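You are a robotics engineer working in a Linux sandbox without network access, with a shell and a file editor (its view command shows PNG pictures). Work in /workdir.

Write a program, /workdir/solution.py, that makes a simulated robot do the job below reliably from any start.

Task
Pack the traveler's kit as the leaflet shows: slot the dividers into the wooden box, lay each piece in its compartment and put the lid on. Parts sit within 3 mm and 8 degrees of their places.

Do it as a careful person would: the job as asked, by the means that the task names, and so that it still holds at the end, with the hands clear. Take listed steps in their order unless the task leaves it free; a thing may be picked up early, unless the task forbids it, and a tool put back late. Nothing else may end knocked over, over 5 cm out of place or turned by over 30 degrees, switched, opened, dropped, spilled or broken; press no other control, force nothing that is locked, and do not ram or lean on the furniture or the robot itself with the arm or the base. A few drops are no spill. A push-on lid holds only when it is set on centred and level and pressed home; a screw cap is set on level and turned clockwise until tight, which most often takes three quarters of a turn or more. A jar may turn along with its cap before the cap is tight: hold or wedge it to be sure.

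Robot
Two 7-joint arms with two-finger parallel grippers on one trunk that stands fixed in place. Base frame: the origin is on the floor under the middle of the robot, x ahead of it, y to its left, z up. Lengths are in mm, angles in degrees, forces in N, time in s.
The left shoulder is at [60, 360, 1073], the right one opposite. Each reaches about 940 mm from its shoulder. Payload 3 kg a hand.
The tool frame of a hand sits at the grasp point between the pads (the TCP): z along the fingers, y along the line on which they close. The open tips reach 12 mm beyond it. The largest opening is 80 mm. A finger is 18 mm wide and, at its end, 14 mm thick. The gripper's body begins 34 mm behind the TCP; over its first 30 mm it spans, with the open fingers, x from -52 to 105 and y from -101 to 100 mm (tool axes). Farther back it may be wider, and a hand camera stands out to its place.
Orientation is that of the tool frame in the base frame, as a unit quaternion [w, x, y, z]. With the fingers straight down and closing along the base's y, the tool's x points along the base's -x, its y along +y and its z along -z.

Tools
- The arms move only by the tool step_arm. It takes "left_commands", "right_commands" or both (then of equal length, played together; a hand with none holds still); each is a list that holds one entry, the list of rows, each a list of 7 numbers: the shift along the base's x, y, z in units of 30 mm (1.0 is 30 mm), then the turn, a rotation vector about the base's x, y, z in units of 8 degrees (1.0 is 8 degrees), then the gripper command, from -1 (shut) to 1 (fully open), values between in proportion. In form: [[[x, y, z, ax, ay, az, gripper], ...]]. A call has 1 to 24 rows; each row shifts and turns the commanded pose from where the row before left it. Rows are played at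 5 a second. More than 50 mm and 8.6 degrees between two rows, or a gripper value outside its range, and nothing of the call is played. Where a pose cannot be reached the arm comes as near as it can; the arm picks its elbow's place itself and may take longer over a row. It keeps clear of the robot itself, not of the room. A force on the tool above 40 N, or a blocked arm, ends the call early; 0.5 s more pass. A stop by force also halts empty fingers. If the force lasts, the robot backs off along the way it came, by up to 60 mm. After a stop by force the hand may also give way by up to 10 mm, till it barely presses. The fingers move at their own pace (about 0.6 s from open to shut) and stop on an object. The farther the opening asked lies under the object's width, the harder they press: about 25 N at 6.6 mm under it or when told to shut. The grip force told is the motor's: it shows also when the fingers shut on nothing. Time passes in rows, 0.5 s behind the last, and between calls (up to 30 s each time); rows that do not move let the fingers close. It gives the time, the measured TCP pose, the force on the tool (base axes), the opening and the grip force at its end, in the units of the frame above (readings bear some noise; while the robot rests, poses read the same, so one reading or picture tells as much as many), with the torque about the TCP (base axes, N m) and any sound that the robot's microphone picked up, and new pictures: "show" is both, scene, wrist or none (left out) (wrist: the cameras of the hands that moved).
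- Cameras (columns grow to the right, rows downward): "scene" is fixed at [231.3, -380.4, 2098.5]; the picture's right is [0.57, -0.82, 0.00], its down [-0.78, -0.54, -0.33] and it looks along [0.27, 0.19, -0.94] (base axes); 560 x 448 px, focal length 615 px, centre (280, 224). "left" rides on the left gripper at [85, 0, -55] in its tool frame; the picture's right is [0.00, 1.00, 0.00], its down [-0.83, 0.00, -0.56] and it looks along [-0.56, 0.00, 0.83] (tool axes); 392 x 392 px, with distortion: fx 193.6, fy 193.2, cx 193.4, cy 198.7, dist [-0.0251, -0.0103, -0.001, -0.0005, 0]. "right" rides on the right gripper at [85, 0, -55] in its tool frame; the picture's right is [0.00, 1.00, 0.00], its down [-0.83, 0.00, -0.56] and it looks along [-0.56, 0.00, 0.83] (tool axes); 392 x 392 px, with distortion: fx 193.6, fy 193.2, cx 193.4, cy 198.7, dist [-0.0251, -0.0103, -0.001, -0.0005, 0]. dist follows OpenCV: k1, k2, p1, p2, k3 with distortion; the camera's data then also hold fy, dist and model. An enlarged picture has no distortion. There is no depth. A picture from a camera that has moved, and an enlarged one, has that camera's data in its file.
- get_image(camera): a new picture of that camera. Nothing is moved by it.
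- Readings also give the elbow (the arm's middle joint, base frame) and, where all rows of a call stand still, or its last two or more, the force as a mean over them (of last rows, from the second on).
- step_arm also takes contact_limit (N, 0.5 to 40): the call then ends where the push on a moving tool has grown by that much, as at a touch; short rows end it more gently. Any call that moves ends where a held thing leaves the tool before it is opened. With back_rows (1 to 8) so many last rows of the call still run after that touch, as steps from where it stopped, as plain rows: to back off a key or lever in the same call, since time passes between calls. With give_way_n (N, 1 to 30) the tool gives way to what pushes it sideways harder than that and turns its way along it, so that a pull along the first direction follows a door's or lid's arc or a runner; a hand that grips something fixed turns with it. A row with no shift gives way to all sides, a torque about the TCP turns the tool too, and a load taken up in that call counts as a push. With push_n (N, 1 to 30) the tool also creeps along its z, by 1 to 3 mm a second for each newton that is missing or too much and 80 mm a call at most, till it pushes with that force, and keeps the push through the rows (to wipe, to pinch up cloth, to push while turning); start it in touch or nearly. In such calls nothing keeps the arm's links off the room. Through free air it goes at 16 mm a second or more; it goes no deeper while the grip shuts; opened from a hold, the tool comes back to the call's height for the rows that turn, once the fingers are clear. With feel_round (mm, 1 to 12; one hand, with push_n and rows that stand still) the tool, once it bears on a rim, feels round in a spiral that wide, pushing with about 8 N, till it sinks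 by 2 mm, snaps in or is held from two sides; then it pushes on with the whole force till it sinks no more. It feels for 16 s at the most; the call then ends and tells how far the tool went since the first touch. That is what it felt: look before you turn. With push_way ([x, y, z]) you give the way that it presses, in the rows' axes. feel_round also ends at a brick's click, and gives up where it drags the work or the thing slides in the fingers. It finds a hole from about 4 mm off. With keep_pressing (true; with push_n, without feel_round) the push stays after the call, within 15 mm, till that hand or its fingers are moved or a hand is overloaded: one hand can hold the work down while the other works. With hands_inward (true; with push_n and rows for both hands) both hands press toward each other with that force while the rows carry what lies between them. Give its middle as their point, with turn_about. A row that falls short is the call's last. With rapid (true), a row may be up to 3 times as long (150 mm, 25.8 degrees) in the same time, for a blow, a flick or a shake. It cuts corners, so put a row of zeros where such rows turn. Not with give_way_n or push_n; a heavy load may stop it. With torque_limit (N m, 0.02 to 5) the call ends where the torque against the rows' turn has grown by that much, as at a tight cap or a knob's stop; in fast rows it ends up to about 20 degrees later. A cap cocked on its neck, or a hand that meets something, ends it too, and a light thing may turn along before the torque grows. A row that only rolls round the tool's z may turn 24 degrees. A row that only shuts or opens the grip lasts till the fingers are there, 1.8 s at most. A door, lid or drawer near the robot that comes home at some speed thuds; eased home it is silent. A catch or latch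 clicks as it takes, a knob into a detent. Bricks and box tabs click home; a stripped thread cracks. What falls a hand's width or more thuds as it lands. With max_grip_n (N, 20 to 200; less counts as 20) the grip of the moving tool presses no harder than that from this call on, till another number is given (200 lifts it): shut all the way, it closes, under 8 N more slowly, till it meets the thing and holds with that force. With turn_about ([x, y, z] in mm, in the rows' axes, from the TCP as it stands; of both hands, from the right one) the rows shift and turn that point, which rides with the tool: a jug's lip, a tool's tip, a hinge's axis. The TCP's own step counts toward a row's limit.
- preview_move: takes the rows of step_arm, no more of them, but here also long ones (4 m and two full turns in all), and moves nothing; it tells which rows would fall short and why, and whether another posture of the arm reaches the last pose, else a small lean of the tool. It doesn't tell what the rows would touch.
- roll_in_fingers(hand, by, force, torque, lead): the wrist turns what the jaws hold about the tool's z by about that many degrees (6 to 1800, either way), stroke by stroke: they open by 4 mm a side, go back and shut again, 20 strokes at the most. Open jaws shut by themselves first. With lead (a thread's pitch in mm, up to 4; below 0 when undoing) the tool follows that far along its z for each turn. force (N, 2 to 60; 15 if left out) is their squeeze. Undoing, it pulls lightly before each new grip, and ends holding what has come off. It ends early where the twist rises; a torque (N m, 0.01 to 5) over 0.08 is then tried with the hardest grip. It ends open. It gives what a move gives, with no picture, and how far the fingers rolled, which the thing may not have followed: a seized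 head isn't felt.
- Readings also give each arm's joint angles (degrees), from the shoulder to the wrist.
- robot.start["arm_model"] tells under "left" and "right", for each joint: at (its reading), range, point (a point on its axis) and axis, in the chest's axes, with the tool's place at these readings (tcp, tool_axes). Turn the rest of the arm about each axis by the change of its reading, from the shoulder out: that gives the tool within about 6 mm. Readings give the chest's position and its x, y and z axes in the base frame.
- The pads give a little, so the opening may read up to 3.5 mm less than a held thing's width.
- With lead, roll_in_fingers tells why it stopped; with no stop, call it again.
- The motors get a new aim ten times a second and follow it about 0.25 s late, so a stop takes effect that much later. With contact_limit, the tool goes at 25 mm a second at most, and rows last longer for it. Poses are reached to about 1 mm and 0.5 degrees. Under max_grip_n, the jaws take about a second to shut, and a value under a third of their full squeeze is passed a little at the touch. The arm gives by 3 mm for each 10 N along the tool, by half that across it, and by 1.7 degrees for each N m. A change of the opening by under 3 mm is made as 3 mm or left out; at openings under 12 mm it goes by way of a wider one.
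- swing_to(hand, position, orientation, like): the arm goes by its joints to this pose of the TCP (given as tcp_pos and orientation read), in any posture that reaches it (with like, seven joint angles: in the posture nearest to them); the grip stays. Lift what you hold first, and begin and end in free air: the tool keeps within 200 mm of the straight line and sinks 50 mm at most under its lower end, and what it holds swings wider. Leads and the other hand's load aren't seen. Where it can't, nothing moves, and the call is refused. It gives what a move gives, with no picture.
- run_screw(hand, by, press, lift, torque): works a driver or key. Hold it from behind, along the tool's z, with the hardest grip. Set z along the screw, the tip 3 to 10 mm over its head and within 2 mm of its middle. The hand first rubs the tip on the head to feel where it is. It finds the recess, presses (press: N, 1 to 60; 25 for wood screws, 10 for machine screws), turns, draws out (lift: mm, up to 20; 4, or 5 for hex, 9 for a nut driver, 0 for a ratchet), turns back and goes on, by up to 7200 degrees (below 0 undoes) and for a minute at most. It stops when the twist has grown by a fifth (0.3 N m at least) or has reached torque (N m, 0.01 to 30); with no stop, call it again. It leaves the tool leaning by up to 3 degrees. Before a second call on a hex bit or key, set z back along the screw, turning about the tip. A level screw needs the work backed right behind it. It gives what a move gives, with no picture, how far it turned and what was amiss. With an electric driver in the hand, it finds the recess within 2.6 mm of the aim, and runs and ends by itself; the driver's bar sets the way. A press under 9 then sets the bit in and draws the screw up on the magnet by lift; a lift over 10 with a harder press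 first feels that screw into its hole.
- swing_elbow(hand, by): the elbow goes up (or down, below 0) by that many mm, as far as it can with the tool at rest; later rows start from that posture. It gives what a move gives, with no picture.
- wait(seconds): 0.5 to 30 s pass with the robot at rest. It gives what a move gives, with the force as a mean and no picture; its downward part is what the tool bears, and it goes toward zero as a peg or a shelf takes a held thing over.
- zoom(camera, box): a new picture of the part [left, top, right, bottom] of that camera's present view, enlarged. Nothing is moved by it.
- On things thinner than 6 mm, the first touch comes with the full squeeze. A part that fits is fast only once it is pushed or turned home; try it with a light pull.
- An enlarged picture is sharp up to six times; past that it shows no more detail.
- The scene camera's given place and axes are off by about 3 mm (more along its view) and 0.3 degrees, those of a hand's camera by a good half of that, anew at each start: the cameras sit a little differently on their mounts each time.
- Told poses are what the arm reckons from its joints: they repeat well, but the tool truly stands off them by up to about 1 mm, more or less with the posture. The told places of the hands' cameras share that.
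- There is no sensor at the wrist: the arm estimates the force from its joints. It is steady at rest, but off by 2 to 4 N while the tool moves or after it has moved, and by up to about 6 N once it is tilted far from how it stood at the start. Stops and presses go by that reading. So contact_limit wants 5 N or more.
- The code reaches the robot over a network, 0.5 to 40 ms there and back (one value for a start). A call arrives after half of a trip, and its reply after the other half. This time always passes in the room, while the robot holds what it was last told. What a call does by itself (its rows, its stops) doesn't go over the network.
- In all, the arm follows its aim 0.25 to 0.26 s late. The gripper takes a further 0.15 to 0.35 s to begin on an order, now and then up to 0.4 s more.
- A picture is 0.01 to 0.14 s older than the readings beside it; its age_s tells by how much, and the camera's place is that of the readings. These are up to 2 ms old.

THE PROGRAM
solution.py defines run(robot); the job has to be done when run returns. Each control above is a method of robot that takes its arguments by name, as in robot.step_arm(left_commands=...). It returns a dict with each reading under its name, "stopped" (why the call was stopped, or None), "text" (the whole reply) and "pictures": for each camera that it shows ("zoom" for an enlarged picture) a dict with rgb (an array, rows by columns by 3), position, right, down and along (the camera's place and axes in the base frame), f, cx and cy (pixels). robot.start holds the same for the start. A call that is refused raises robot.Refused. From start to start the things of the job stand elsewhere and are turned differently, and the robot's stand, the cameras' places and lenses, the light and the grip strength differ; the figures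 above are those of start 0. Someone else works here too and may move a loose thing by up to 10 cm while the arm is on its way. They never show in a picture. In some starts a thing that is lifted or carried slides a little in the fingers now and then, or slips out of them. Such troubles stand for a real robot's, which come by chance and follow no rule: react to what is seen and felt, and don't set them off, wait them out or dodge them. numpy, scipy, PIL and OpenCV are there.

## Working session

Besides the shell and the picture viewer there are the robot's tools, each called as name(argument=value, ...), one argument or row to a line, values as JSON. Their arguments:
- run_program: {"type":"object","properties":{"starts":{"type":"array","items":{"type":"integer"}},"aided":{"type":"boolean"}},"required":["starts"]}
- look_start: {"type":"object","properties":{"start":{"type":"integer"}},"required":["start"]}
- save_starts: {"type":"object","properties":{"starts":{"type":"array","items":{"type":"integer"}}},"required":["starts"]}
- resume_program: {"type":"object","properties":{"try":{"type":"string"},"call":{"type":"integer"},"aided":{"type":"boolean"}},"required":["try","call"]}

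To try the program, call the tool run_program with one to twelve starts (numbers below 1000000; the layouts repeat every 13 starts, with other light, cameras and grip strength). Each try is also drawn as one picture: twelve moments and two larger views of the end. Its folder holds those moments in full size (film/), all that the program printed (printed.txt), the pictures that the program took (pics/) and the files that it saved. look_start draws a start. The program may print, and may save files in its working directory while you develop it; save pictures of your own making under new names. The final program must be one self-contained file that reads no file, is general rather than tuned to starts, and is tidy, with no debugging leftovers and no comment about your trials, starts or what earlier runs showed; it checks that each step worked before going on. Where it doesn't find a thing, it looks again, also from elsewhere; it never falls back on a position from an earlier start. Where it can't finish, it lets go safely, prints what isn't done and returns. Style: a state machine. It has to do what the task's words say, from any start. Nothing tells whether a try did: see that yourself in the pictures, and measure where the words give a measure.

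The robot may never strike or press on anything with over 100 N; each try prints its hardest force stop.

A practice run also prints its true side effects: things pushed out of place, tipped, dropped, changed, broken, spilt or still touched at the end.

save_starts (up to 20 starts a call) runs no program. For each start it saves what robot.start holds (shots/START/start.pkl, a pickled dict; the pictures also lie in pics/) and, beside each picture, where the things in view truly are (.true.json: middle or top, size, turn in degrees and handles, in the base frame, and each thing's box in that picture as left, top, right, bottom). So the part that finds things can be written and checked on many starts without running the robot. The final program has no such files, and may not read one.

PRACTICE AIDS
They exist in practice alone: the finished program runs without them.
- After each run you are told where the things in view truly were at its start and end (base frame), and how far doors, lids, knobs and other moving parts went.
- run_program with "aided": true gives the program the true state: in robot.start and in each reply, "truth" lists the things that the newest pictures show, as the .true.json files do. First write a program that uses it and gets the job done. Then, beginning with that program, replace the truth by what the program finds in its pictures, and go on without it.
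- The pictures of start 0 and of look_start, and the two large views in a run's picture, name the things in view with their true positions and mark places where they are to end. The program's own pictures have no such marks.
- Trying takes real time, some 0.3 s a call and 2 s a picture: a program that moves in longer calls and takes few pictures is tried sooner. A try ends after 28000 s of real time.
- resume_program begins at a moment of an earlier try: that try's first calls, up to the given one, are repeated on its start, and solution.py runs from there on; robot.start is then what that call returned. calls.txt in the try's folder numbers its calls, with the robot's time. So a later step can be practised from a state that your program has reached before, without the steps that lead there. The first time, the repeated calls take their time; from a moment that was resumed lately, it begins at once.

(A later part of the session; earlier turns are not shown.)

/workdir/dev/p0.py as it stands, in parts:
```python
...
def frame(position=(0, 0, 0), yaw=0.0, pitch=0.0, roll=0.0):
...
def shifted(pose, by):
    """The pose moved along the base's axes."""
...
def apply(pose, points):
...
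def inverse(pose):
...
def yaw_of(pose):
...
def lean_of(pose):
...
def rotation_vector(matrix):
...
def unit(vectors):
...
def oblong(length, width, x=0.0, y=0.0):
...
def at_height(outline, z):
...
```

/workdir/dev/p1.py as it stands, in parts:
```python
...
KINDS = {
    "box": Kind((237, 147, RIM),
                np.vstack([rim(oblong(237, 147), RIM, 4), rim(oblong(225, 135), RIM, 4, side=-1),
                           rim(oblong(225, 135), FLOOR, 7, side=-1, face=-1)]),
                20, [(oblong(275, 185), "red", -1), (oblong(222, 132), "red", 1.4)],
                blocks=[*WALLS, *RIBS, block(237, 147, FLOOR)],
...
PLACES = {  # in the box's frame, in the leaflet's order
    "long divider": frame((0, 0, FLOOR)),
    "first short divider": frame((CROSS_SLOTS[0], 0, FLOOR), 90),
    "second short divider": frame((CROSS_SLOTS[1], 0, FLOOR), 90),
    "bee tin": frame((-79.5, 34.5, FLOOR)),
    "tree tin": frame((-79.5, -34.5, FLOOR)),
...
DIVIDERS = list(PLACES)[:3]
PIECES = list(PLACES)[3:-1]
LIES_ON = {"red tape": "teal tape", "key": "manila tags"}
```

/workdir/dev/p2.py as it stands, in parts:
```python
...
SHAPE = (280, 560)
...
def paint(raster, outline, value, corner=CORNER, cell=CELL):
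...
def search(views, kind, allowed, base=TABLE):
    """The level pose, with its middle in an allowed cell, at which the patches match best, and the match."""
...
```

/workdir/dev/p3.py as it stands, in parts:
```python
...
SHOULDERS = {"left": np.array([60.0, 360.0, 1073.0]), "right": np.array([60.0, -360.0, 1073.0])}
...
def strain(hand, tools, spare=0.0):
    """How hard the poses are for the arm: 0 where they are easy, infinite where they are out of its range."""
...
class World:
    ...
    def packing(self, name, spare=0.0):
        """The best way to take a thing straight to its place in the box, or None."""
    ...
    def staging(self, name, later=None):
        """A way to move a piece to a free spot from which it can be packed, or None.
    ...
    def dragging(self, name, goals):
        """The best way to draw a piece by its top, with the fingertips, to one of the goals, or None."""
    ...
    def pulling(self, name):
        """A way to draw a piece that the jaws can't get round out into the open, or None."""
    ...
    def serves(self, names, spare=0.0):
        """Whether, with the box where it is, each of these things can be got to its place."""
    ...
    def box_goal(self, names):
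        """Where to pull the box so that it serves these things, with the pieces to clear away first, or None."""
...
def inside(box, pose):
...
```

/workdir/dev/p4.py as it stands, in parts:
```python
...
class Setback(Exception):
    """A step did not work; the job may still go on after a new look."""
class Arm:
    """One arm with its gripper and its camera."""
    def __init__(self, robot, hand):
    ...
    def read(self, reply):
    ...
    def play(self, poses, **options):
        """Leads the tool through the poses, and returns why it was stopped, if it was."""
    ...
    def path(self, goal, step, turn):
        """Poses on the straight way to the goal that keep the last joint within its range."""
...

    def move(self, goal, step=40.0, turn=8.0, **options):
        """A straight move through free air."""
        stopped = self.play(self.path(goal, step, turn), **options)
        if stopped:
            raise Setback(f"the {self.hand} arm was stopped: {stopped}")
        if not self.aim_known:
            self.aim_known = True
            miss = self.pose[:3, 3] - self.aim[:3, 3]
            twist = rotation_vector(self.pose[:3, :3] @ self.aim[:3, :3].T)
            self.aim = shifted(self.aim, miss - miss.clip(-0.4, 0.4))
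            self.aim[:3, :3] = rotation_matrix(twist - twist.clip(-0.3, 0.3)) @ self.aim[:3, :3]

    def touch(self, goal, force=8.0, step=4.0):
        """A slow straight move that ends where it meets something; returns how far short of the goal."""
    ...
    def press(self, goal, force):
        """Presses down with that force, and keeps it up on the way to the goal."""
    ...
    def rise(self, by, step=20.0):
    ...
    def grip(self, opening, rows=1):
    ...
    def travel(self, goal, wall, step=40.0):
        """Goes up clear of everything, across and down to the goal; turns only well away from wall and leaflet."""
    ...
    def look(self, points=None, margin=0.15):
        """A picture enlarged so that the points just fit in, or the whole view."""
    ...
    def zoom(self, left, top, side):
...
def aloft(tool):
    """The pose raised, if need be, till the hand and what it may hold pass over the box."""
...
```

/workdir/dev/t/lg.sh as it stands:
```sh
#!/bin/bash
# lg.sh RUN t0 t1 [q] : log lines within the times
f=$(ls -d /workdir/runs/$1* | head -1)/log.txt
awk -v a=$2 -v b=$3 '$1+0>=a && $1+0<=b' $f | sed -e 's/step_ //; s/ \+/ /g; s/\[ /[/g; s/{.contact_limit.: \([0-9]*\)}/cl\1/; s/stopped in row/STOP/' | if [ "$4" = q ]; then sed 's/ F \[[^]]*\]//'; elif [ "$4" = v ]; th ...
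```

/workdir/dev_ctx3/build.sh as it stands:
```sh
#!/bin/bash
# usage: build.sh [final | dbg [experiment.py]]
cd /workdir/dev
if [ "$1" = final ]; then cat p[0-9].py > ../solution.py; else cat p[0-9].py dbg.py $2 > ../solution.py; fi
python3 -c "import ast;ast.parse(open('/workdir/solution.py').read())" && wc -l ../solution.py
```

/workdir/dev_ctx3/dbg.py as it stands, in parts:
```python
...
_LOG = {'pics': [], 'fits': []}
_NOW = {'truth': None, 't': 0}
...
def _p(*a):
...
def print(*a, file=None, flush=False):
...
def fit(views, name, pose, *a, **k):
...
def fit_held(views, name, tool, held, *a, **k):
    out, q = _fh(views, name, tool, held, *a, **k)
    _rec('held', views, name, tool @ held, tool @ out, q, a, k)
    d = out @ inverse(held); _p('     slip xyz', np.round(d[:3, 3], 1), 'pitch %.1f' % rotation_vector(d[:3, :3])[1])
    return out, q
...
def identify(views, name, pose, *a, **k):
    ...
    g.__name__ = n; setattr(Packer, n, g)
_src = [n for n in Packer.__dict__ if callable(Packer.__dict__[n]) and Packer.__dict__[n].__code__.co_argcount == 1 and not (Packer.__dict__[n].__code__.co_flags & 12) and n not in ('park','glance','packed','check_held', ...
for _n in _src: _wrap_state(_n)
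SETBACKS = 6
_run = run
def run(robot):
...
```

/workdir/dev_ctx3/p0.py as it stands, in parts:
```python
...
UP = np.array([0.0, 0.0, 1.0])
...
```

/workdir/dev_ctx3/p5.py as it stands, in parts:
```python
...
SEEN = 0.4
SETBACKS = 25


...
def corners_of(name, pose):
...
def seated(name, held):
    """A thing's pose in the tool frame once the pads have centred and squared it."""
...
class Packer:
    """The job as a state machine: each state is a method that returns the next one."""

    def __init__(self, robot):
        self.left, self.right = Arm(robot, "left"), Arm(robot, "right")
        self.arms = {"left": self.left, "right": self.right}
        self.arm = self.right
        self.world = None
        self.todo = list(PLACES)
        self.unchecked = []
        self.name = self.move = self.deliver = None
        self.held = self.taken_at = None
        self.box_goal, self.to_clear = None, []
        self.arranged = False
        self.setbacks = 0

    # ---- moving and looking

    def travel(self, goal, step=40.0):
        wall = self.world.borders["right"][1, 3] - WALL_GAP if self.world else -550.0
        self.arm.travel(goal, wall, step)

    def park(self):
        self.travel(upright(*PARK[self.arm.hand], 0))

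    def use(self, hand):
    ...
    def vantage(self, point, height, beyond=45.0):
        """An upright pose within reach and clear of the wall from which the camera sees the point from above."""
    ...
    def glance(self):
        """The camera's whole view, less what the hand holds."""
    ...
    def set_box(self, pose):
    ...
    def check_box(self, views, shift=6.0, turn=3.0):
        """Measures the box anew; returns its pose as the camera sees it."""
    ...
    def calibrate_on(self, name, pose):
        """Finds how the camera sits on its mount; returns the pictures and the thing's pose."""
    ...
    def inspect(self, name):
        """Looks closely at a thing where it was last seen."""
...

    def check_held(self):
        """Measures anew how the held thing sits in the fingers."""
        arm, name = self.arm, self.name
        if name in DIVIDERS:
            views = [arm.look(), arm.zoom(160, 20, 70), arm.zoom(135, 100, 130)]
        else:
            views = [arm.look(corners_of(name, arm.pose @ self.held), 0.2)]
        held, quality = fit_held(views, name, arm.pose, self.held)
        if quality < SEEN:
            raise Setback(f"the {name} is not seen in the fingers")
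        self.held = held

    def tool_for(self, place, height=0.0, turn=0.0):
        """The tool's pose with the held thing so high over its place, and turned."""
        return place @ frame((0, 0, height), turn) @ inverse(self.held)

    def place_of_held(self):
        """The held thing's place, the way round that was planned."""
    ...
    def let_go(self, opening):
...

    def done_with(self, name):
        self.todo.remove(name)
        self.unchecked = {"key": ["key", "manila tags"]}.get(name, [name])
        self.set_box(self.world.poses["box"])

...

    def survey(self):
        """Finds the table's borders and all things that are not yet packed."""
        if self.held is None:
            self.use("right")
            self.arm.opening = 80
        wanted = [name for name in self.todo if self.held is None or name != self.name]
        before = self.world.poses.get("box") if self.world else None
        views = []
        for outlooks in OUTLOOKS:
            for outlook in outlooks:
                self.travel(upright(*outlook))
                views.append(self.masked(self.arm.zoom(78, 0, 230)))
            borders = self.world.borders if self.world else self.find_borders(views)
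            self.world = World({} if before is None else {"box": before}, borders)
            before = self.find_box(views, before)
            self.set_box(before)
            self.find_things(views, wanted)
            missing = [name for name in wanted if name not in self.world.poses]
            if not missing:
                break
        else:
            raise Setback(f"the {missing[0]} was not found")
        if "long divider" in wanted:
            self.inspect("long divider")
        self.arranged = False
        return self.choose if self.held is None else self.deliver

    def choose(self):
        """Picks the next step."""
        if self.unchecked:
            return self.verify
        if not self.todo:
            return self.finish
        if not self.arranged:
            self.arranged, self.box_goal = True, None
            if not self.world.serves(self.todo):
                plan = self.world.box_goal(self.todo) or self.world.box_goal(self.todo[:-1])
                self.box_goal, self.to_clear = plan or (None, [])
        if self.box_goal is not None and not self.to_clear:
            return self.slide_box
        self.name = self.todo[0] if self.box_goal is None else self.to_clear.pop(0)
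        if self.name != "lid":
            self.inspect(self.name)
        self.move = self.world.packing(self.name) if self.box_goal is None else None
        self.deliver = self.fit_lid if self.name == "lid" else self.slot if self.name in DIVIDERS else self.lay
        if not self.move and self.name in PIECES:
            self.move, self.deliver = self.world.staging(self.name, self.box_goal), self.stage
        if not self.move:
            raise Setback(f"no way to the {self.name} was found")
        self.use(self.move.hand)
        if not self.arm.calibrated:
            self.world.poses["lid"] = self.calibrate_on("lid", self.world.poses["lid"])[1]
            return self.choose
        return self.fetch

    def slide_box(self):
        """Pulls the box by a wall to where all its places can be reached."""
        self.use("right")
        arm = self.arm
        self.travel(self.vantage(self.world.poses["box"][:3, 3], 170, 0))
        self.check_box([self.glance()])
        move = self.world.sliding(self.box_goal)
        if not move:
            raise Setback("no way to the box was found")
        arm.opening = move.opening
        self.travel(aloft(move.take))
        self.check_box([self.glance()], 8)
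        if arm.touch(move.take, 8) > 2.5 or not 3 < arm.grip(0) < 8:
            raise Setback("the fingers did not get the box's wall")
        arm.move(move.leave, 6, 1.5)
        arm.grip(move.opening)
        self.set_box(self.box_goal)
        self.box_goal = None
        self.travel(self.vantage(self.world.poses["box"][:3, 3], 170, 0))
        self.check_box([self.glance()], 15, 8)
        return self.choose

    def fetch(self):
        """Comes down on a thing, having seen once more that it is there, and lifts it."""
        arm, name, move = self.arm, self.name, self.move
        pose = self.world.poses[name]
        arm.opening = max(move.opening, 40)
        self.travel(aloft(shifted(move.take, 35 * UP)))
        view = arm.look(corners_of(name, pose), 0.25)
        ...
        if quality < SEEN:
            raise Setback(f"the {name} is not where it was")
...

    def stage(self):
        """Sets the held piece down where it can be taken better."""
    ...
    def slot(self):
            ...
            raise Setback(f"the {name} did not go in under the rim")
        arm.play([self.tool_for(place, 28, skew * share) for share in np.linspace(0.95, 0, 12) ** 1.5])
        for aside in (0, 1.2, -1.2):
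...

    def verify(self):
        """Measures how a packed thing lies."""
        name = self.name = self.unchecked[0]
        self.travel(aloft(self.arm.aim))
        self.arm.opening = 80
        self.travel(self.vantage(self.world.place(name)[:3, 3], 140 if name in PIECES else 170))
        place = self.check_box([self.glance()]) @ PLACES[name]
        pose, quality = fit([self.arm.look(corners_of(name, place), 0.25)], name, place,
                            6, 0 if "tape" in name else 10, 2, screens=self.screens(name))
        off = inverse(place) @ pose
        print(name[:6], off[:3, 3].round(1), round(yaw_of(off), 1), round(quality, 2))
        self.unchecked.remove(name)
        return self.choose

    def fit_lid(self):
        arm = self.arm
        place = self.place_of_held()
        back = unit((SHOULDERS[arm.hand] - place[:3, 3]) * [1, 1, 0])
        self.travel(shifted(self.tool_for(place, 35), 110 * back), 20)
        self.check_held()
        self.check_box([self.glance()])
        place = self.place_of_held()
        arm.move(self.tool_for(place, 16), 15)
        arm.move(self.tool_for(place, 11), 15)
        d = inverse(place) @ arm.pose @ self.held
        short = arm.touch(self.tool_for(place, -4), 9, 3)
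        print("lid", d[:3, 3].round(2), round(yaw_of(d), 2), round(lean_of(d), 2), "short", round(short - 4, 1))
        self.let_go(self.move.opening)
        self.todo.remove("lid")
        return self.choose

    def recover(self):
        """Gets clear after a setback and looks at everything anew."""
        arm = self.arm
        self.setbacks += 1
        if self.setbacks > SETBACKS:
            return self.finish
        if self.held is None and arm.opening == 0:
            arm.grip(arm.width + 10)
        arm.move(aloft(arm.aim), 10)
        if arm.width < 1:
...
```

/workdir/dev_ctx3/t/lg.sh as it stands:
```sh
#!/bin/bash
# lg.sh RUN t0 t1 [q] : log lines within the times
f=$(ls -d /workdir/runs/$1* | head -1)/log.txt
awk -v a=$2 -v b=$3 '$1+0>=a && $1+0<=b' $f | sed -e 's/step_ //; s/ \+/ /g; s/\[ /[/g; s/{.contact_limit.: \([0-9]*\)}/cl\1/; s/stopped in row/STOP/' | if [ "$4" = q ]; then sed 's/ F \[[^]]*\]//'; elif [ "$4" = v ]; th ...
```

```bash
cd /workdir && python3 - <<'E'
s=open('dev/p5.py').read()
def sub(a,b):
    global s
    assert s.count(a)==1,a; s=s.replace(a,b)
sub('''SETBACKS = 25
''','''MOST_SETBACKS, MOST_ATTEMPTS = 25, 16
''')
i=s.index('    def __init__(self, robot):'); j=s.index('    # ---- moving and looking')
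s=s[:i]+'''    def __init__(self, robot):
        self.left, self.right = Arm(robot, "left"), Arm(robot, "right")
        self.arms = {"left": self.left, "right": self.right}
        self.arm = self.left
        self.world = None
        self.todo, self.unchecked = list(PLACES), []
        self.arranged, self.box_goal, self.to_clear = False, None, []
        self.name = self.move = self.deliver = None  # the thing at hand, its move and the state that ends this
        self.held = self.last_sight = self.taken_at = None
        self.setbacks, self.attempts, self.corrections = 0, Counter(), Counter()

'''+s[j:]
i=s.index('    def check_held'); j=s.index('    def tool_for')
s=s[:i]+'''    def sight_held(self, guess):
        """The held thing's pose in the tool frame as the camera sees it."""
        arm, name = self.arm, self.name
        if name in DIVIDERS:
            views = [arm.look(), arm.zoom(160, 20, 70), arm.zoom(135, 100, 130)]
        else:
            views = [arm.look(corners_of(name, arm.pose @ guess), 0.2)]
        seen, quality = fit_held(views, name, arm.pose, guess)
        if quality < SEEN - 0.1:
            raise Setback(f"the {name} is not seen in the fingers")
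        return seen

    def check_held(self):
        """Follows the held thing if it has slid since it was last seen.

        Depth is seen poorly from so close, but always with the same error: so only a change counts.
        """
        name, before = self.name, self.last_sight
        seen = self.sight_held(before)
        slip = seen @ inverse(before)
        if name == "lid":
            self.held = seen
        elif np.linalg.norm(slip[:3, 3]) > 1.5 or abs(rotation_vector(slip[:3, :3])[1]) > (3 if name in PIECES else 1.2):
            self.held, self.last_sight = seated(name, slip @ self.held), seen
        if name in DIVIDERS:  # its near end lies right under the camera
            end = np.sign(seen[0, 0]) * KINDS[name].size[0] / 2, 0, KINDS[name].size[2]
            self.held = shifted(self.held, (apply(seen, end) - apply(self.held, end)) * [1, 0, 0])

    def measure_packed(self, name, place):
        """How a thing in the box lies relative to its place, or None if it is not there."""
        screens, turn = self.screens(name), 0 if "tape" in name else 10
        view = self.arm.look(corners_of(name, place), 0.25)
        if name in DIVIDERS:
            pose, quality = fit([view], name, place, 2, 2, 8, (5, 0), screens)
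        else:
            pose, quality = fit([view], name, place, 6, turn, screens=screens)
        if name in PIECES and quality < 0.5:
            view = self.arm.look(corners_of(name, place), 0.6)
            nearby = paint(np.zeros(SHAPE, np.uint8), apply(place, at_height(oblong(36, 36), 0)), 1)
            guesses = [place, search([view], KINDS[name], nearby > 0, place[2, 3])[0]]
            tries = [(pose, quality), *(identify([view], name, guess, 12, screens) for guess in guesses)]
            pose, quality = max(tries, key=lambda found: found[1])
        return inverse(place) @ pose if quality > SEEN - 0.1 else None

'''+s[j:]
i=s.index('    def done_with'); j=s.index('    def survey')
s=s[:i]+'''    def set_down(self):
        """Returns the held thing to where it was taken."""
        arm = self.arm
        for aside in (0, 1.2, -1.2):
            spot = self.taken_at @ frame((0, aside, 0))
            self.travel(shifted(spot, 20 * UP), 25)
            if arm.touch(spot, 8) < 4:
                break
        self.let_go(self.move.opening)

    def done_with(self, name):
        """Counts a thing as packed but not yet checked; before the lid goes on, all pieces are checked again."""
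        self.todo.remove(name)
        self.unchecked.insert(0, name)
        if self.todo == ["lid"]:
            self.unchecked += [other for other in PIECES[::-1] if other not in (name, "teal tape")]
        self.set_box(self.world.poses["box"])

    def not_done(self, name):
        self.unchecked = []
        self.todo = [other for other in PLACES if other in self.todo or other == name]

    # ---- states

    def begin(self):
        self.use("right")
        return self.survey

'''+s[j:]
sub('''        return self.choose if self.held is None else self.deliver
''','''        if self.held is None:
            return self.choose
        within_reach = np.isfinite(strain(self.arm.hand, self.tool_for(self.place_of_held())))
        return self.deliver if within_reach and self.attempts[self.name] % 4 else self.put_back
''')
i=s.index('    def choose'); j=s.index('    def slide_box')
s=s[:i]+'''    def choose(self):
        """Picks the next step and the thing for it."""
        if self.unchecked:
            return self.verify
        if not self.todo:
            return self.finish
        if not self.arranged:
            self.arranged, self.box_goal, self.to_clear = True, None, []
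            if not self.world.serves(self.todo):
                plan = self.world.box_goal(self.todo) or self.world.box_goal(self.todo[:1])
                self.box_goal, self.to_clear = plan or (None, [])
        if self.box_goal is not None and not self.to_clear:
            return self.slide_box
        clearing = bool(self.to_clear)
        self.name = self.to_clear.pop(0) if clearing else self.todo[0]
        self.attempts[self.name] += 1
        if self.attempts[self.name] > MOST_ATTEMPTS:
            return self.finish
        if self.name != "lid":
            self.inspect(self.name)
        return self.plan_clearing if clearing else self.plan_packing

    def plan_packing(self):
        """Finds a way to take the thing straight to its place."""
        name = self.name
        self.move = self.world.packing(name)
        if not self.move:
            return self.plan_clearing
        self.use(self.move.hand)
        if not self.arm.calibrated:
            self.world.poses[name] = self.calibrate_on(name, self.world.poses[name])[1]
            return self.plan_packing
        self.deliver = self.fit_lid if name == "lid" else self.slot if name in DIVIDERS else self.lay
        return self.fetch

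    def plan_clearing(self):
        """Finds a way to get a piece to a better spot, or names another that has to go first."""
        name, world = self.name, self.world
        if name in PIECES and not inside(world.poses["box"], world.poses[name]):
            self.move, self.deliver = world.staging(name, self.box_goal), self.stage
            if self.move:
                return self.fetch
            self.move = world.pulling(name)
            if self.move:
                self.arranged = self.box_goal is None
                return self.drag
        blocker = world.blocker(name)
        if not blocker:
            raise Setback(f"no way to the {name} was found")
        self.to_clear[:0] = [blocker, name] if self.box_goal is not None else [blocker]
        return self.choose

'''+s[j:]
i=s.index('    def fetch'); j=s.index('    def stage')
s=s[:i]+'''    def hover(self):
        """Goes over the thing at hand and sees once more that it is there; returns its pose and the tool's for it."""
        arm, name, move = self.arm, self.name, self.move
        pose = self.world.poses[name]
        arm.opening = max(move.opening, 40)
        self.travel(aloft(shifted(move.take, 35 * UP)))
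        view = arm.look(corners_of(name, pose), 0.25)
        seen, quality = fit([view], name, pose, 5, 4 if KINDS[name].turn else 0, screens=self.screens(name))
        if quality < SEEN:
            raise Setback(f"the {name} is not where it was")
        arm.opening = move.opening
        take = seen @ inverse(pose) @ move.take
        arm.move(shifted(take, 18 * UP), 20)
        return seen, take

    def fetch(self):
        """Grasps the thing at hand and lifts it."""
        arm, name = self.arm, self.name
        seen, take = self.hover()
        if arm.touch(take, 10) > 2.5:
            raise Setback(f"the fingers met something on their way down to the {name}")
        if arm.grip(0) < 1:
            raise Setback(f"the fingers found no {name}")
        held = seated(name, inverse(arm.pose) @ seen)
        if self.deliver != self.stage:
            self.last_sight = self.sight_held(held)
        self.held, self.taken_at = held, arm.pose
        del self.world.poses[name]
        arm.rise(15, 5)
        return self.deliver

    def drag(self):
        """Presses the fingertips on a piece and draws it along."""
        arm, name, move = self.arm, self.name, self.move
        pose = self.world.poses[name]
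        arm.opening = move.opening
        self.travel(shifted(move.take, 12 * UP))
        if abs(arm.touch(shifted(move.take, -6 * UP), 5, 3) - 6) > 4.5:
            raise Setback(f"the fingertips did not meet the {name}")
        arm.press(move.leave @ inverse(move.take) @ shifted(move.take, (arm.aim[2, 3] - move.take[2, 3]) * UP), 8)
        arm.rise(12, 6)
        self.world.poses[name] = move.leave @ inverse(move.take) @ pose
        return self.choose

'''+s[j:]
i=s.index('        arm.play([self.tool_for(place, 28'); j=s.index('    def lay')
s=s[:i]+'''        turning = [self.tool_for(place, 28, skew * share) for share in np.linspace(1, 0, 13) ** 1.5]
        arm.follow(turning)
        for aside in (0, 1.2, -1.2):
            self.check_box([self.glance()])
            place = self.place_of_held() @ frame((0, aside, 0))
            arm.move(self.tool_for(place, 26))
            height = arm.touch(self.tool_for(place, -4), 9, 3) - 4
            if height < 16:
                if height > 2.5:
                    arm.press(arm.aim, 22)
                self.let_go(16)
                self.done_with(name)
                return self.choose
            arm.move(self.tool_for(place, 28), 5)
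        arm.follow(turning[::-1])
        raise Setback(f"the {name} did not go into its slots")

'''+s[j:]
i=s.index('    def verify')
s=s[:i]+'''    def verify(self):
        """Measures how a packed thing lies, and has it set right if it is off."""
        name = self.name = self.unchecked[0]
        self.travel(aloft(self.arm.aim))
        self.arm.opening = 80
        self.travel(self.vantage(self.world.place(name)[:3, 3], 140 if name in PIECES else 170))
        off = self.measure_packed(name, self.check_box([self.glance()]) @ PLACES[name])
        if off is None:
            self.not_done(name)
            raise Setback(f"the {name} is not in its compartment")
        if name in DIVIDERS:
            error = max(off[2, 3] / 5, lean_of(off) / 2.5)
        else:
            error = max(np.linalg.norm(off[:2, 3]) / 3, abs(yaw_of(off)) / 8 * ("tape" not in name))
        if error < (0.65 if name in PIECES and self.corrections[name] < 3 else 1):
            self.unchecked.pop(0)
            return self.choose
        self.corrections[name] += 1
        if self.corrections[name] > MOST_ATTEMPTS / 2:
            return self.finish
        place = self.world.place(name)
        self.world.poses[name] = place @ off
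        if name in DIVIDERS or name in LIES_ON:
            self.not_done(name)
            return self.choose
        self.move = self.world.dragging(name, [place @ frame(yaw=yaw_of(off) * ("tape" in name))])
        if not self.move:
            raise Setback(f"the {name} can't be reached in its compartment")
        return self.drag

    def fit_lid(self):
        """Lowers the lid onto the box till it is felt to be home."""
        arm = self.arm
        back = unit((SHOULDERS[arm.hand] - self.world.place("lid")[:3, 3]) * [1, 1, 0])
        for _ in range(3):
            self.travel(shifted(self.tool_for(self.place_of_held(), 35), 110 * back), 20)
            self.check_held()
            self.check_box([self.glance()])
            place = self.place_of_held()
            arm.move(self.tool_for(place, 16), 15)
            arm.move(self.tool_for(place, 11), 15)
            if arm.touch(self.tool_for(place, -4), 9, 3) - 4 < 2:
                self.world.poses["lid"] = place
                self.let_go(self.move.opening)
                return self.verify_lid
            arm.move(self.tool_for(place, 20), 5)
        raise Setback("the lid did not go home")

    def verify_lid(self):
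        """Sees whether the lid lies level on the box; if not, it is taken up again."""
        arm, place = self.arm, self.world.poses["lid"]
        arm.rise(30, 10)
        arm.opening = 80
        self.travel(self.vantage(place[:3, 3], 190, 0))
        pose, quality = fit([arm.look(corners_of("lid", place), 0.1)], "lid", place, 6, 3, 7, 3)
        off = inverse(place) @ pose
        if quality < SEEN:
            raise Setback("the lid is not on the box")
        self.world.poses["lid"] = pose
        if off[2, 3] < 3 and lean_of(off) < 1.5:
            self.todo.remove("lid")
        return self.choose

    def put_back(self):
        self.set_down()
        return self.survey

    def recover(self):
        """Gets clear after a setback, and finds out whether the fingers still hold their thing."""
        arm, name = self.arm, self.name
        self.setbacks += 1
        if self.setbacks > MOST_SETBACKS:
            return self.finish if self.setbacks < MOST_SETBACKS + 3 else None
        if self.held is not None and arm.grip(0, 3) < 1:
            fell_at = apply(inverse(self.world.place(name)) @ arm.pose, self.held[:3, 3])
            self.held = None
            if name != "lid" and np.linalg.norm(fell_at[:2]) < 25:
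                self.done_with(name)
                return self.choose
        if self.held is None:
            arm.grip(max(arm.width + 8, arm.opening) if arm.opening < 1 else arm.opening)
        arm.move(aloft(arm.aim), 10)
        if self.held is None:
            return self.survey
        self.attempts[name] += 1
        return self.survey if name in DIVIDERS else self.put_back

    def finish(self):
        """Frees the hand and takes it out of the way."""
        if self.held is not None:
            self.set_down()
        self.park()
        return None


def run(robot):
    packer = Packer(robot)
    state = packer.begin
    while state:
        try:
            state = state()
        except (Setback, robot.Refused) as setback:
            print(f"Setback: {setback}.")
            state = packer.recover
    if packer.todo or packer.unchecked:
        print("Not done:", ", ".join(packer.unchecked + packer.todo))
'''
open('dev/p5.py','w').write(s)
s=open('dev/p4.py').read()
sub('''    def move(self, goal, step=40.0, turn=8.0, **options):
        """A straight move through free air."""
        stopped = self.play(self.path(goal, step, turn), **options)
        if stopped:
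            raise Setback(f"the {self.hand} arm was stopped: {stopped}")
''','''    def follow(self, poses):
        stopped = self.play(poses)
        if stopped:
            raise Setback(f"the {self.hand} arm was stopped: {stopped}")

    def move(self, goal, step=40.0, turn=8.0):
        """A straight move through free air."""
        self.follow(self.path(goal, step, turn))
''')
open('dev/p4.py','w').write(s)
s=open('dev/dbg.py').read()
sub("'check_held','place_of_held')","'check_held','place_of_held','hover','set_down')")
sub("SETBACKS = 6\n","""MOST_SETBACKS = 6
_mp = Packer.measure_packed
def _mp2(s, name, place):
    off = _mp(s, name, place)
    if off is None: print(name[:6], 'unseen')
    else:
        _p('  off', name, off[:3, 3].round(1), '%.1f lean %.1f' % (yaw_of(off), lean_of(off)))
        if name in PIECES and (np.hypot(*off[:2, 3]) > 1.95 or abs(yaw_of(off)) > 5.2): print('%.0f' % _NOW['t'], name[:4], off[:2, 3].round(1), round(yaw_of(off)))
    return off
Packer.measure_packed = _mp2
""")
sub("""    d = out @ inverse(held); _p(""","""    _LOG['fits'][-1].update(tool=tool, held=held)
    d = out @ inverse(held); _p(""")
open('dev/dbg.py','w').write(s)
E
dev/build.sh dbg
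```

```text
1810 ../solution.py
```

run_program(
  starts=[1,3,4,9],
  aided=true,
)

```text
start 1: the program ran to its end; ended at 679 s after 486 calls; force stops 0; side effects: none; picture: runs/016_start1/film.png
truly, at the start (base frame, mm): keepsake box middle [795.0, -131.0, 760.0], turned -92.0 degrees; long divider middle [671.0, 136.0, 755.0], turned -79.0 degrees; short divider middle [605.0, 123.0, 755.0], turned -79.0 degrees; short divider middle [638.0, 130.0, 755.0], turned -79.0 degrees; bee seal tin middle [896.0, -335.0, 748.0], turned 111.0 degrees; tree seal tin middle [833.0, -459.0, 748.0], turned 161.0 degrees; teal washi tape middle [913.0, -122.0, 747.0], turned 162.0 degrees; postage stamp box middle [613.0, -37.0, 748.0], turned -133.0 degrees; pink ticket bundle middle [627.0, -424.0, 748.0], turned 36.0 degrees; manila tag bundle middle [781.0, -364.0, 747.0], turned -44.0 degrees; red washi tape middle [600.0, -257.0, 747.0], turned -128.0 degrees; little brass key middle [671.0, -240.0, 753.0], turned -73.0 degrees; keepsake box lid middle [824.0, 148.0, 756.0], turned -105.0 degrees; divider rest middle [638.0, 130.0, 746.0], turned -79.0 degrees; teal box inner wall middle [735.0, 327.0, 741.0], turned to -0.0 degrees (shut 90.0, open 0.0); key rest middle [670.0, -239.0, 745.0], turned -73.0 degrees
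truly, at the end (base frame, mm): keepsake box middle [734.0, -208.0, 760.0], turned -35.0 degrees; long divider middle [737.0, -204.0, 756.0], turned -38.0 degrees; short divider middle [605.0, 123.0, 755.0], turned -79.0 degrees; short divider middle [638.0, 130.0, 755.0], turned -79.0 degrees; bee seal tin middle [896.0, -335.0, 748.0], turned 111.0 degrees; tree seal tin middle [833.0, -459.0, 748.0], turned 161.0 degrees; teal washi tape middle [913.0, -122.0, 747.0], turned 162.0 degrees; postage stamp box middle [613.0, -37.0, 748.0], turned -133.0 degrees; pink ticket bundle middle [627.0, -424.0, 748.0], turned 36.0 degrees; manila tag bundle middle [781.0, -364.0, 747.0], turned -44.0 degrees; red washi tape middle [599.0, -258.0, 747.0], turned -128.0 degrees; little brass key middle [656.0, -261.0, 753.0], turned -35.0 degrees; keepsake box lid middle [824.0, 148.0, 756.0], turned -105.0 degrees; key rest middle [654.0, -261.0, 745.0], turned -36.0 degrees; teal box left front ear middle [607.0, 387.0, 741.0], turned to -0.0 degrees (shut 90.0, open 0.0); teal box left side middle [606.0, 489.0, 741.0], turned to 0.0 degrees (shut 90.0, open 0.0)
truly, parts that move: teal box inner wall turns from 90 (shut) to 0 (open) degrees: -0 at the start, -0 to -0 on the way, -0 at the end; teal box left front ear turns from 90 (shut) to 0 (open) degrees: -0 at the start, -0 to -0 on the way, -0 at the end; teal box left side turns from 90 (shut) to 0 (open) degrees: 0 at the start, 0 to 0 on the way, 0 at the end; teal box wall top turns from 90 (shut) to 0 (open) degrees: -0 at the start, -0 to -0 on the way, -0 at the end
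362 Setback: the long divider is not seen in the fingers.
434 Setback: the long divider was not found.
480 Setback: the long divider was not found.
526 Setback: the long divider was not found.
573 Setback: the long divider was not found.
619 Setback: the long divider was not found.
665 Setback: the long divider was not found.
Not done: long divider, first short divider, second short divider, bee tin, tree tin, teal tape, stamp box, pi
pics 137 cpu 141

start 3: the program ran to its end; ended at 886 s after 633 calls; force stops 0; side effects: none; picture: runs/016_start3/film.png
truly, at the start (base frame, mm): keepsake box middle [775.0, -130.0, 760.0], turned -90.0 degrees; long divider middle [667.0, 100.0, 755.0], turned -83.0 degrees; short divider middle [600.0, 92.0, 755.0], turned -83.0 degrees; short divider middle [634.0, 96.0, 755.0], turned -83.0 degrees; bee seal tin middle [902.0, -206.0, 748.0], turned -170.0 degrees; tree seal tin middle [643.0, -263.0, 748.0], turned -152.0 degrees; teal washi tape middle [916.0, -462.0, 747.0], turned -75.0 degrees; postage stamp box middle [790.0, -375.0, 748.0], turned -126.0 degrees; pink ticket bundle middle [647.0, -409.0, 748.0], turned -55.0 degrees; manila tag bundle middle [857.0, -303.0, 747.0], turned 94.0 degrees; red washi tape middle [778.0, -442.0, 747.0], turned 156.0 degrees; little brass key middle [605.0, -123.0, 753.0], turned -56.0 degrees; keepsake box lid middle [799.0, 139.0, 756.0], turned -89.0 degrees; divider rest middle [634.0, 96.0, 746.0], turned -83.0 degrees; key rest middle [604.0, -123.0, 745.0], turned -56.0 degrees
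truly, at the end (base frame, mm): keepsake box middle [726.0, -141.0, 760.0], turned -83.0 degrees; long divider middle [731.0, -140.0, 756.0], turned -85.0 degrees; short divider middle [721.0, -96.0, 766.0], turned -173.0 degrees; short divider middle [729.0, -165.0, 766.0], turned -173.0 degrees; bee seal tin middle [751.0, -58.0, 753.0], turned -84.0 degrees; tree seal tin middle [698.0, -329.0, 748.0], turned -158.0 degrees; teal washi tape middle [916.0, -462.0, 747.0], turned -75.0 degrees; postage stamp box middle [790.0, -375.0, 748.0], turned -126.0 degrees; pink ticket bundle middle [647.0, -409.0, 748.0], turned -55.0 degrees; manila tag bundle middle [857.0, -303.0, 747.0], turned 94.0 degrees; red washi tape middle [778.0, -442.0, 747.0], turned 156.0 degrees; little brass key middle [605.0, -123.0, 753.0], turned -56.0 degrees; keepsake box lid middle [799.0, 139.0, 756.0], turned -89.0 degrees; teal box left front ear middle [607.0, 387.0, 741.0], turned to -0.0 degrees (shut 90.0, open 0.0); teal box left side middle [606.0, 489.0, 741.0], turned to 0.0 degrees (shut 90.0, open 0.0); key rest middle [604.0, -123.0, 745.0], turned -56.0 degrees
truly, parts that move: teal box left front ear turns from 90 (shut) to 0 (open) degrees: -0 at the start, -0 to -0 on the way, -0 at the end; teal box left side turns from 90 (shut) to 0 (open) degrees: 0 at the start, 0 to 0 on the way, 0 at the end; teal box left back ear turns from 90 (shut) to 0 (open) degrees: 0 at the start, 0 to 0 on the way, 0 at the end; teal box inner wall turns from 90 (shut) to 0 (open) degrees: -0 at the start, -0 to -0 on the way, -0 at the end; teal box wall top turns from 90 (shut) to 0 (open) degrees: -0 at the start, -0 to -0 on the way, -0 at the end
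237 Setback: the box is not where it was.
294 Setback: the box is not where it was.
353 Setback: the box is not where it was.
460 Setback: the box is not where it was.
520 Setback: the box is not where it was.
577 Setback: the box is not where it was.
780 bee  [0.9 0.9] 137
816 bee  [-1.4 -1.6] 2
871 Setback: the box is not where it was.
Not done: tree tin, teal tape, stamp box, pink tickets, manila tags, red tape, key, lid
pics 179 cpu 134

start 4: the program ran to its end; ended at 638 s after 528 calls; force stops 0; side effects: none; picture: runs/016_start4/film.png
truly, at the start (base frame, mm): keepsake box middle [740.0, -222.0, 760.0], turned -91.0 degrees; long divider middle [683.0, 70.0, 755.0], turned -88.0 degrees; short divider middle [615.0, 68.0, 755.0], turned -88.0 degrees; short divider middle [649.0, 69.0, 755.0], turned -88.0 degrees; bee seal tin middle [881.0, -251.0, 748.0], turned 26.0 degrees; tree seal tin middle [606.0, -402.0, 748.0], turned -94.0 degrees; teal washi tape middle [809.0, -517.0, 747.0], turned 174.0 degrees; postage stamp box middle [644.0, -583.0, 748.0], turned 174.0 degrees; pink ticket bundle middle [856.0, -423.0, 748.0], turned 136.0 degrees; manila tag bundle middle [683.0, -411.0, 747.0], turned 3.0 degrees; red washi tape middle [780.0, -452.0, 747.0], turned 159.0 degrees; little brass key middle [609.0, -237.0, 753.0], turned -112.0 degrees; keepsake box lid middle [823.0, 61.0, 756.0], turned -94.0 degrees; divider rest middle [649.0, 69.0, 746.0], turned -88.0 degrees; key rest middle [609.0, -235.0, 745.0], turned -112.0 degrees; teal box inner wall middle [735.0, 227.0, 741.0], turned to -0.0 degrees (shut 90.0, open 0.0)
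truly, at the end (base frame, mm): keepsake box middle [742.0, -225.0, 760.0], turned -90.0 degrees; long divider middle [741.0, -225.0, 756.0], turned -90.0 degrees; short divider middle [742.0, -181.0, 756.0], turned 180.0 degrees; short divider middle [741.0, -249.0, 756.0], turned 180.0 degrees; bee seal tin middle [777.0, -145.0, 753.0], turned -91.0 degrees; tree seal tin middle [708.0, -147.0, 753.0], turned -95.0 degrees; teal washi tape middle [776.0, -216.0, 752.0], turned 83.0 degrees; pink ticket bundle middle [775.0, -296.0, 753.0], turned -90.0 degrees; manila tag bundle middle [706.0, -294.0, 752.0], turned -91.0 degrees; red washi tape middle [775.0, -215.0, 767.0], turned -141.0 degrees; little brass key middle [708.0, -297.0, 762.0], turned -90.0 degrees; keepsake box lid middle [742.0, -225.0, 790.0], turned -90.0 degrees; key rest middle [609.0, -235.0, 745.0], turned -112.0 degrees; teal box left side middle [606.0, 389.0, 741.0], turned to 0.0 degrees (shut 90.0, open 0.0); teal box left back ear middle [607.0, 490.0, 741.0], turned to 0.0 degrees (shut 90.0, open 0.0); teal box left front ear middle [607.0, 287.0, 741.0], turned to -0.0 degrees (shut 90.0, open 0.0)
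truly, parts that move: teal box inner wall turns from 90 (shut) to 0 (open) degrees: -0 at the start, -0 to -0 on the way, -0 at the end; teal box left front ear turns from 90 (shut) to 0 (open) degrees: -0 at the start, -0 to -0 on the way, -0 at the end; teal box left side turns from 90 (shut) to 0 (open) degrees: 0 at the start, 0 to 0 on the way, 0 at the end; teal box left back ear turns from 90 (shut) to 0 (open) degrees: 0 at the start, 0 to 0 on the way, 0 at the end; teal box wall top turns from 90 (shut) to 0 (open) degrees: -0 at the start, -0 to -0 on the way, -0 at the end

pics 127 cpu 27

start 9: the program ran to its end; ended at 427 s after 363 calls; force stops 0; side effects: none; picture: runs/016_start9/film.png
truly, at the start (base frame, mm): keepsake box middle [778.0, -140.0, 760.0], turned 78.0 degrees; long divider middle [670.0, 150.0, 755.0], turned -97.0 degrees; short divider middle [602.0, 159.0, 755.0], turned -97.0 degrees; short divider middle [636.0, 155.0, 755.0], turned -97.0 degrees; bee seal tin middle [915.0, -200.0, 748.0], turned 169.0 degrees; tree seal tin middle [600.0, -487.0, 748.0], turned 44.0 degrees; teal washi tape middle [673.0, -336.0, 747.0], turned -7.0 degrees; postage stamp box middle [802.0, -320.0, 748.0], turned 177.0 degrees; pink ticket bundle middle [592.0, -380.0, 748.0], turned 179.0 degrees; manila tag bundle middle [900.0, -484.0, 747.0], turned -163.0 degrees; red washi tape middle [711.0, -440.0, 747.0], turned 116.0 degrees; little brass key middle [587.0, -82.0, 753.0], turned -78.0 degrees; keepsake box lid middle [805.0, 138.0, 756.0], turned -91.0 degrees; divider rest middle [636.0, 155.0, 746.0], turned -97.0 degrees; key rest middle [586.0, -81.0, 745.0], turned -78.0 degrees; teal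 box left front ear middle [607.0, 387.0, 741.0], turned to -0.0 degrees (shut 90.0, open 0.0)
truly, at the end (base frame, mm): keepsake box middle [749.0, -108.0, 766.0], turned 100.0 degrees; long divider middle [744.0, -109.0, 761.0], turned 97.0 degrees; short divider middle [757.0, -153.0, 776.0], turned -169.0 degrees; short divider middle [747.0, -95.0, 784.0], turned -170.0 degrees; bee seal tin middle [915.0, -200.0, 748.0], turned 169.0 degrees; tree seal tin middle [600.0, -487.0, 748.0], turned 44.0 degrees; teal washi tape middle [673.0, -336.0, 747.0], turned -7.0 degrees; postage stamp box middle [802.0, -320.0, 748.0], turned 177.0 degrees; pink ticket bundle middle [592.0, -380.0, 748.0], turned 179.0 degrees; manila tag bundle middle [900.0, -484.0, 747.0], turned -163.0 degrees; red washi tape middle [711.0, -440.0, 747.0], turned 116.0 degrees; little brass key middle [587.0, -82.0, 753.0], turned -78.0 degrees; keepsake box lid middle [805.0, 138.0, 756.0], turned -91.0 degrees; teal box left front ear middle [607.0, 387.0, 741.0], turned to -0.0 degrees (shut 90.0, open 0.0); teal box left side middle [606.0, 489.0, 741.0], turned to 0.0 degrees (shut 90.0, open 0.0); teal box left back ear middle [607.0, 590.0, 741.0], turned to 0.0 degrees (shut 90.0, open 0.0)
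truly, parts that move: teal box left front ear turns from 90 (shut) to 0 (open) degrees: -0 at the start, -0 to -0 on the way, -0 at the end; teal box left side turns from 90 (shut) to 0 (open) degrees: 0 at the start, 0 to 0 on the way, 0 at the end; teal box left back ear turns from 90 (shut) to 0 (open) degrees: 0 at the start, 0 to 0 on the way, 0 at the end; teal box inner wall turns from 90 (shut) to 0 (open) degrees: -0 at the start, -0 to -0 on the way, -0 at the end; teal box wall top turns from 90 (shut) to 0 (open) degrees: -0 at the start, -0 to -0 on the way, -0 at the end
310 Setback: the box is not where it was.
324 Setback: the box was not found.
338 Setback: the box was not found.
352 Setback: the box was not found.
368 Setback: the box was not found.
383 Setback: the box was not found.
397 Setback: the box was not found.
Not done: second short divider, bee tin, tree tin, teal tape, stamp box, pink tickets, manila tags, red tape, 
pics 109 cpu 21
```

```bash
cd /workdir && grep -n "STATE\|SETB" runs/016_start3/log.txt | head -30 | cut -d: -f2- | tr '\n' ';'; echo; W=170 dev/t/lg.sh 016_start3 45 130 | grep -v "swing\|fit[0-9]* \(lid\|pink\|stamp\|teal\|red\|tree\|manila\|bee\|key\)" | tail -48
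```

```text
   0.0 STATE begin ;   4.5 STATE survey ;  46.3 STATE choose ;  46.3 STATE slide_box ;  70.3 STATE choose ;  72.7 STATE plan_packing long divider;  72.7 STATE fetch long divider;  81.9 STATE slot long divider;  98.1 STATE choose long divider;  98.1 STATE verify long divider; 103.5 STATE choose long divider; 104.5 STATE plan_packing long divider; 104.5 STATE fetch long divider; 114.2 STATE slot long divider; 132.2 STATE choose long divider; 132.2 STATE verify long divider; 138.2 STATE choose long divider; 139.1 STATE plan_packing long divider; 139.1 STATE fetch long divider; 148.6 STATE slot long divider; 167.3 STATE choose long divider; 167.3 STATE verify long divider; 173.8 STATE choose long divider; 176.5 STATE plan_packing first short divider; 176.5 STATE fetch first short divider; 186.8 STATE slot first short divider; 206.5 STATE choose first short divider; 206.5 STATE verify first short divider; 211.9 STATE choose first short divider; 214.2 STATE plan_packing second short divider;
 85.9 held21 long divider v[15, 16, 17] q0.95 [753.6 -117.7 807.6] -105.5/0.7 moved [0.1 0.3 0.5] -0.1 err [-0.3 0.4 0.6] -0.5 tilt 0
 85.9 slip xyz [-0. -0.2 -0.6] pitch 0.4
 85.9 fit22 box v[18] q0.86 [748.5 -139.9 740.1] -85.5/0.0 moved [0.3 0.2 0.1] -0.1 err [-0.5 0.1 0.1] -0.5 tilt 0
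 87.4 #64 r n4 [741.6, -164.1, 814.2] yaw 74.6 lean 0.2 w 2.4 F [-1.0, -1.0, -1.0] 
 89.1 #65 r n6 [741.4, -163.8, 795.8] yaw 74.6 lean 0.2 w 2.4 F [1.0, -1.5, -0.8] cl6 
 92.2 #66 r n13 [749.8, -165.1, 795.8] yaw 94.3 lean 0.3 w 2.4 F [-0.4, 1.2, -0.8] 
 92.2 fit23 box v[19] q0.75 [748.5 -139.8 740.3] -85.4/0.0 moved [-0.2 -0.1 0.3] 0.0 err [-0.5 0.2 0.3] -0.4 tilt 0
 93.0 #68 r n1 [749.7, -165.1, 793.9] yaw 94.3 lean 0.3 w 2.4 F [-1.0, 0.6, -0.7] 
 96.1 #69 r n13 [750.3, -164.5, 768.1] yaw 94.5 lean 0.3 w 2.4 F [-1.0, 0.9, 6.1] cl9 
 98.1 #70 r n3 [750.2, -164.4, 768.2] yaw 94.5 lean 0.3 w 16.5 F [0.0, 0.3, -0.7] 
 98.1 STATE choose long divider
 98.1 STATE verify long divider
 99.0 #71 r n2 [749.5, -165.2, 827.5] yaw 94.5 lean 0.3 w 16.5 F [-1.3, -0.9, -1.3] 
 100.6 #72 r n3 [749.9, -164.9, 909.7] yaw 94.5 lean 0.3 w 79.7 F [-0.2, 0.3, -0.7] 
 103.5 #73 r n12 [790.8, -126.1, 909.9] yaw 17.4 lean 0.2 w 79.7 F [-0.3, 0.3, -0.1] 
 103.5 fit24 box v[20] q0.94 [747.6 -139.5 740.1] -85.5/0.0 moved [-0.4 -0.8 0.1] -0.1 err [-0.4 0.5 0.1] -0.5 tilt 0
 103.5 fit25 long divider v[21] q0.93 [746.5 -137.6 751.4] -84.9/3.4 moved [-2. -0.9 6.4] 0.6 err [-1.4 1.8 6.4] 0.1 tilt 0
 103.5 off long divider [-2. -0.9 6.4] 0.6 lean 3.4
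 103.5 STATE choose long divider
 104.5 #76 r n1 [788.8, -124.2, 909.9] yaw 18.1 lean 0.3 w 79.7 F [0.2, 0.9, -0.9] 
 104.5 sign long divider 0.061
 104.5 ident26 long divider v[22] q0.94 [746.1 -137.6 751.4] -84.9/3.4 moved [-0. -0.5 0. ] 0.1 err [-1.9 1.7 6.4] 0.1 tilt 0
 104.5 STATE plan_packing long divider
 104.5 STATE fetch long divider
 107.7 #78 r n13 [748.0, -164.2, 909.1] yaw 95.1 lean 2.8 w 39.7 F [0.1, 0.5, -0.8] 
 108.8 #79 r n3 [748.0, -164.5, 828.5] yaw 94.9 lean 2.7 w 39.7 F [0.2, 1.3, -1.9] 
 108.8 fit27 long divider v[23] q0.96 [747.7 -137.9 751.4] -85.6/3.4 moved [0.5 1.6 0. ] -0.7 err [-0.3 1.4 6.3] -0.6 tilt 0
 109.9 #81 r n3 [749.2, -164.5, 792.1] yaw 94.5 lean 2.7 w 15.7 F [0.2, -0.5, -0.5] 
 111.7 #82 r n6 [749.2, -164.7, 773.5] yaw 94.5 lean 2.8 w 15.7 F [-1.3, -1.1, 1.1] cl10 
 112.8 #83 r n1 [749.2, -164.7, 773.5] yaw 94.5 lean 2.8 w 2.2 F [-1.5, -1.0, 1.1] 
 112.8 held28 long divider v[24, 25, 26] q0.93 [746.6 -138.7 748.4] -85.8/0.9 moved [0.8 -0.5 -2.9] -0.2 err [-0.4 1.2 3.4] -0.8 tilt 0
 112.8 slip xyz [-0.4 0.6 1.8] pitch 2.5
 114.2 #87 r n4 [749.2, -164.7, 788.6] yaw 94.5 lean 2.7 w 2.2 F [-0.2, -1.1, -1.3] 
 114.2 STATE slot long divider
 115.3 #88 r n3 [748.8, -165.1, 828.0] yaw 94.5 lean 2.8 w 2.2 F [-1.6, 0.5, -0.9] 
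 116.6 #89 r n4 [746.3, -142.5, 829.0] yaw 74.4 lean 6.0 w 2.2 F [-0.3, -0.4, -0.6] 
 117.3 #90 r n1 [746.1, -142.4, 827.6] yaw 74.4 lean 6.0 w 2.2 F [-0.6, -0.2, 0.1] 
 117.3 held29 long divider v[27, 28, 29] q0.98 [751.9 -119.4 798.3] -105.7/4.3 moved [0.8 0. -2.8] 0.1 err [0.2 0.4 0.3] -0.7 tilt 3
 117.3 slip xyz [-0.1 -0.1 1.9] pitch 1.9
 117.3 fit30 box v[30] q0.91 [746.1 -139.7 740.1] -85.8/0.0 moved [0.1 -1.6 0.1] -0.2 err [-0.9 0.3 0.1] -0.8 tilt 0
 118.9 #95 r n4 [738.5, -164.3, 816.5] yaw 74.0 lean 4.1 w 2.2 F [-1.5, 0.6, 1.1] 
 120.6 #96 r n6 [738.5, -164.7, 798.2] yaw 74.0 lean 4.2 w 2.2 F [-2.1, 0.3, 0.2] cl6 
 123.7 #97 r n13 [747.4, -165.4, 798.9] yaw 94.0 lean 4.3 w 2.2 F [-3.6, 0.0, -0.6] 
 123.7 fit31 box v[31] q0.82 [743.8 -140. 740.2] -84.7/0.0 moved [0.2 -2.3 0.2] 1.0 err [-1.2 -0. 0.2] -0.7 tilt 0
 124.5 #99 r n1 [745.6, -165.9, 796.4] yaw 95.0 lean 4.3 w 2.2 F [-3.4, 0.1, -0.1] 
 126.5 #100 r n13 [745.8, -164.8, 786.7] yaw 94.9 lean 4.4 w 2.2 F [-2.7, -0.2, 0.9] cl9 STOP 8 (right hand): the force on the tool changed by as much as was asked; the c
 127.9 #101 r n9 [745.5, -165.4, 786.2] yaw 95.0 lean 4.4 w 2.2 F [-2.6, -1.0, -0.7] cl9 STOP 4 (right hand): the force on the tool changed by as much as was asked; the c
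 130.0 #102 r n8 [746.4, -165.2, 773.1] yaw 95.0 lean 4.1 w 2.2 F [-12.0, -2.8, 22.3] {'push_n': 22, 'push_way': [0, 0, -1]} 
```

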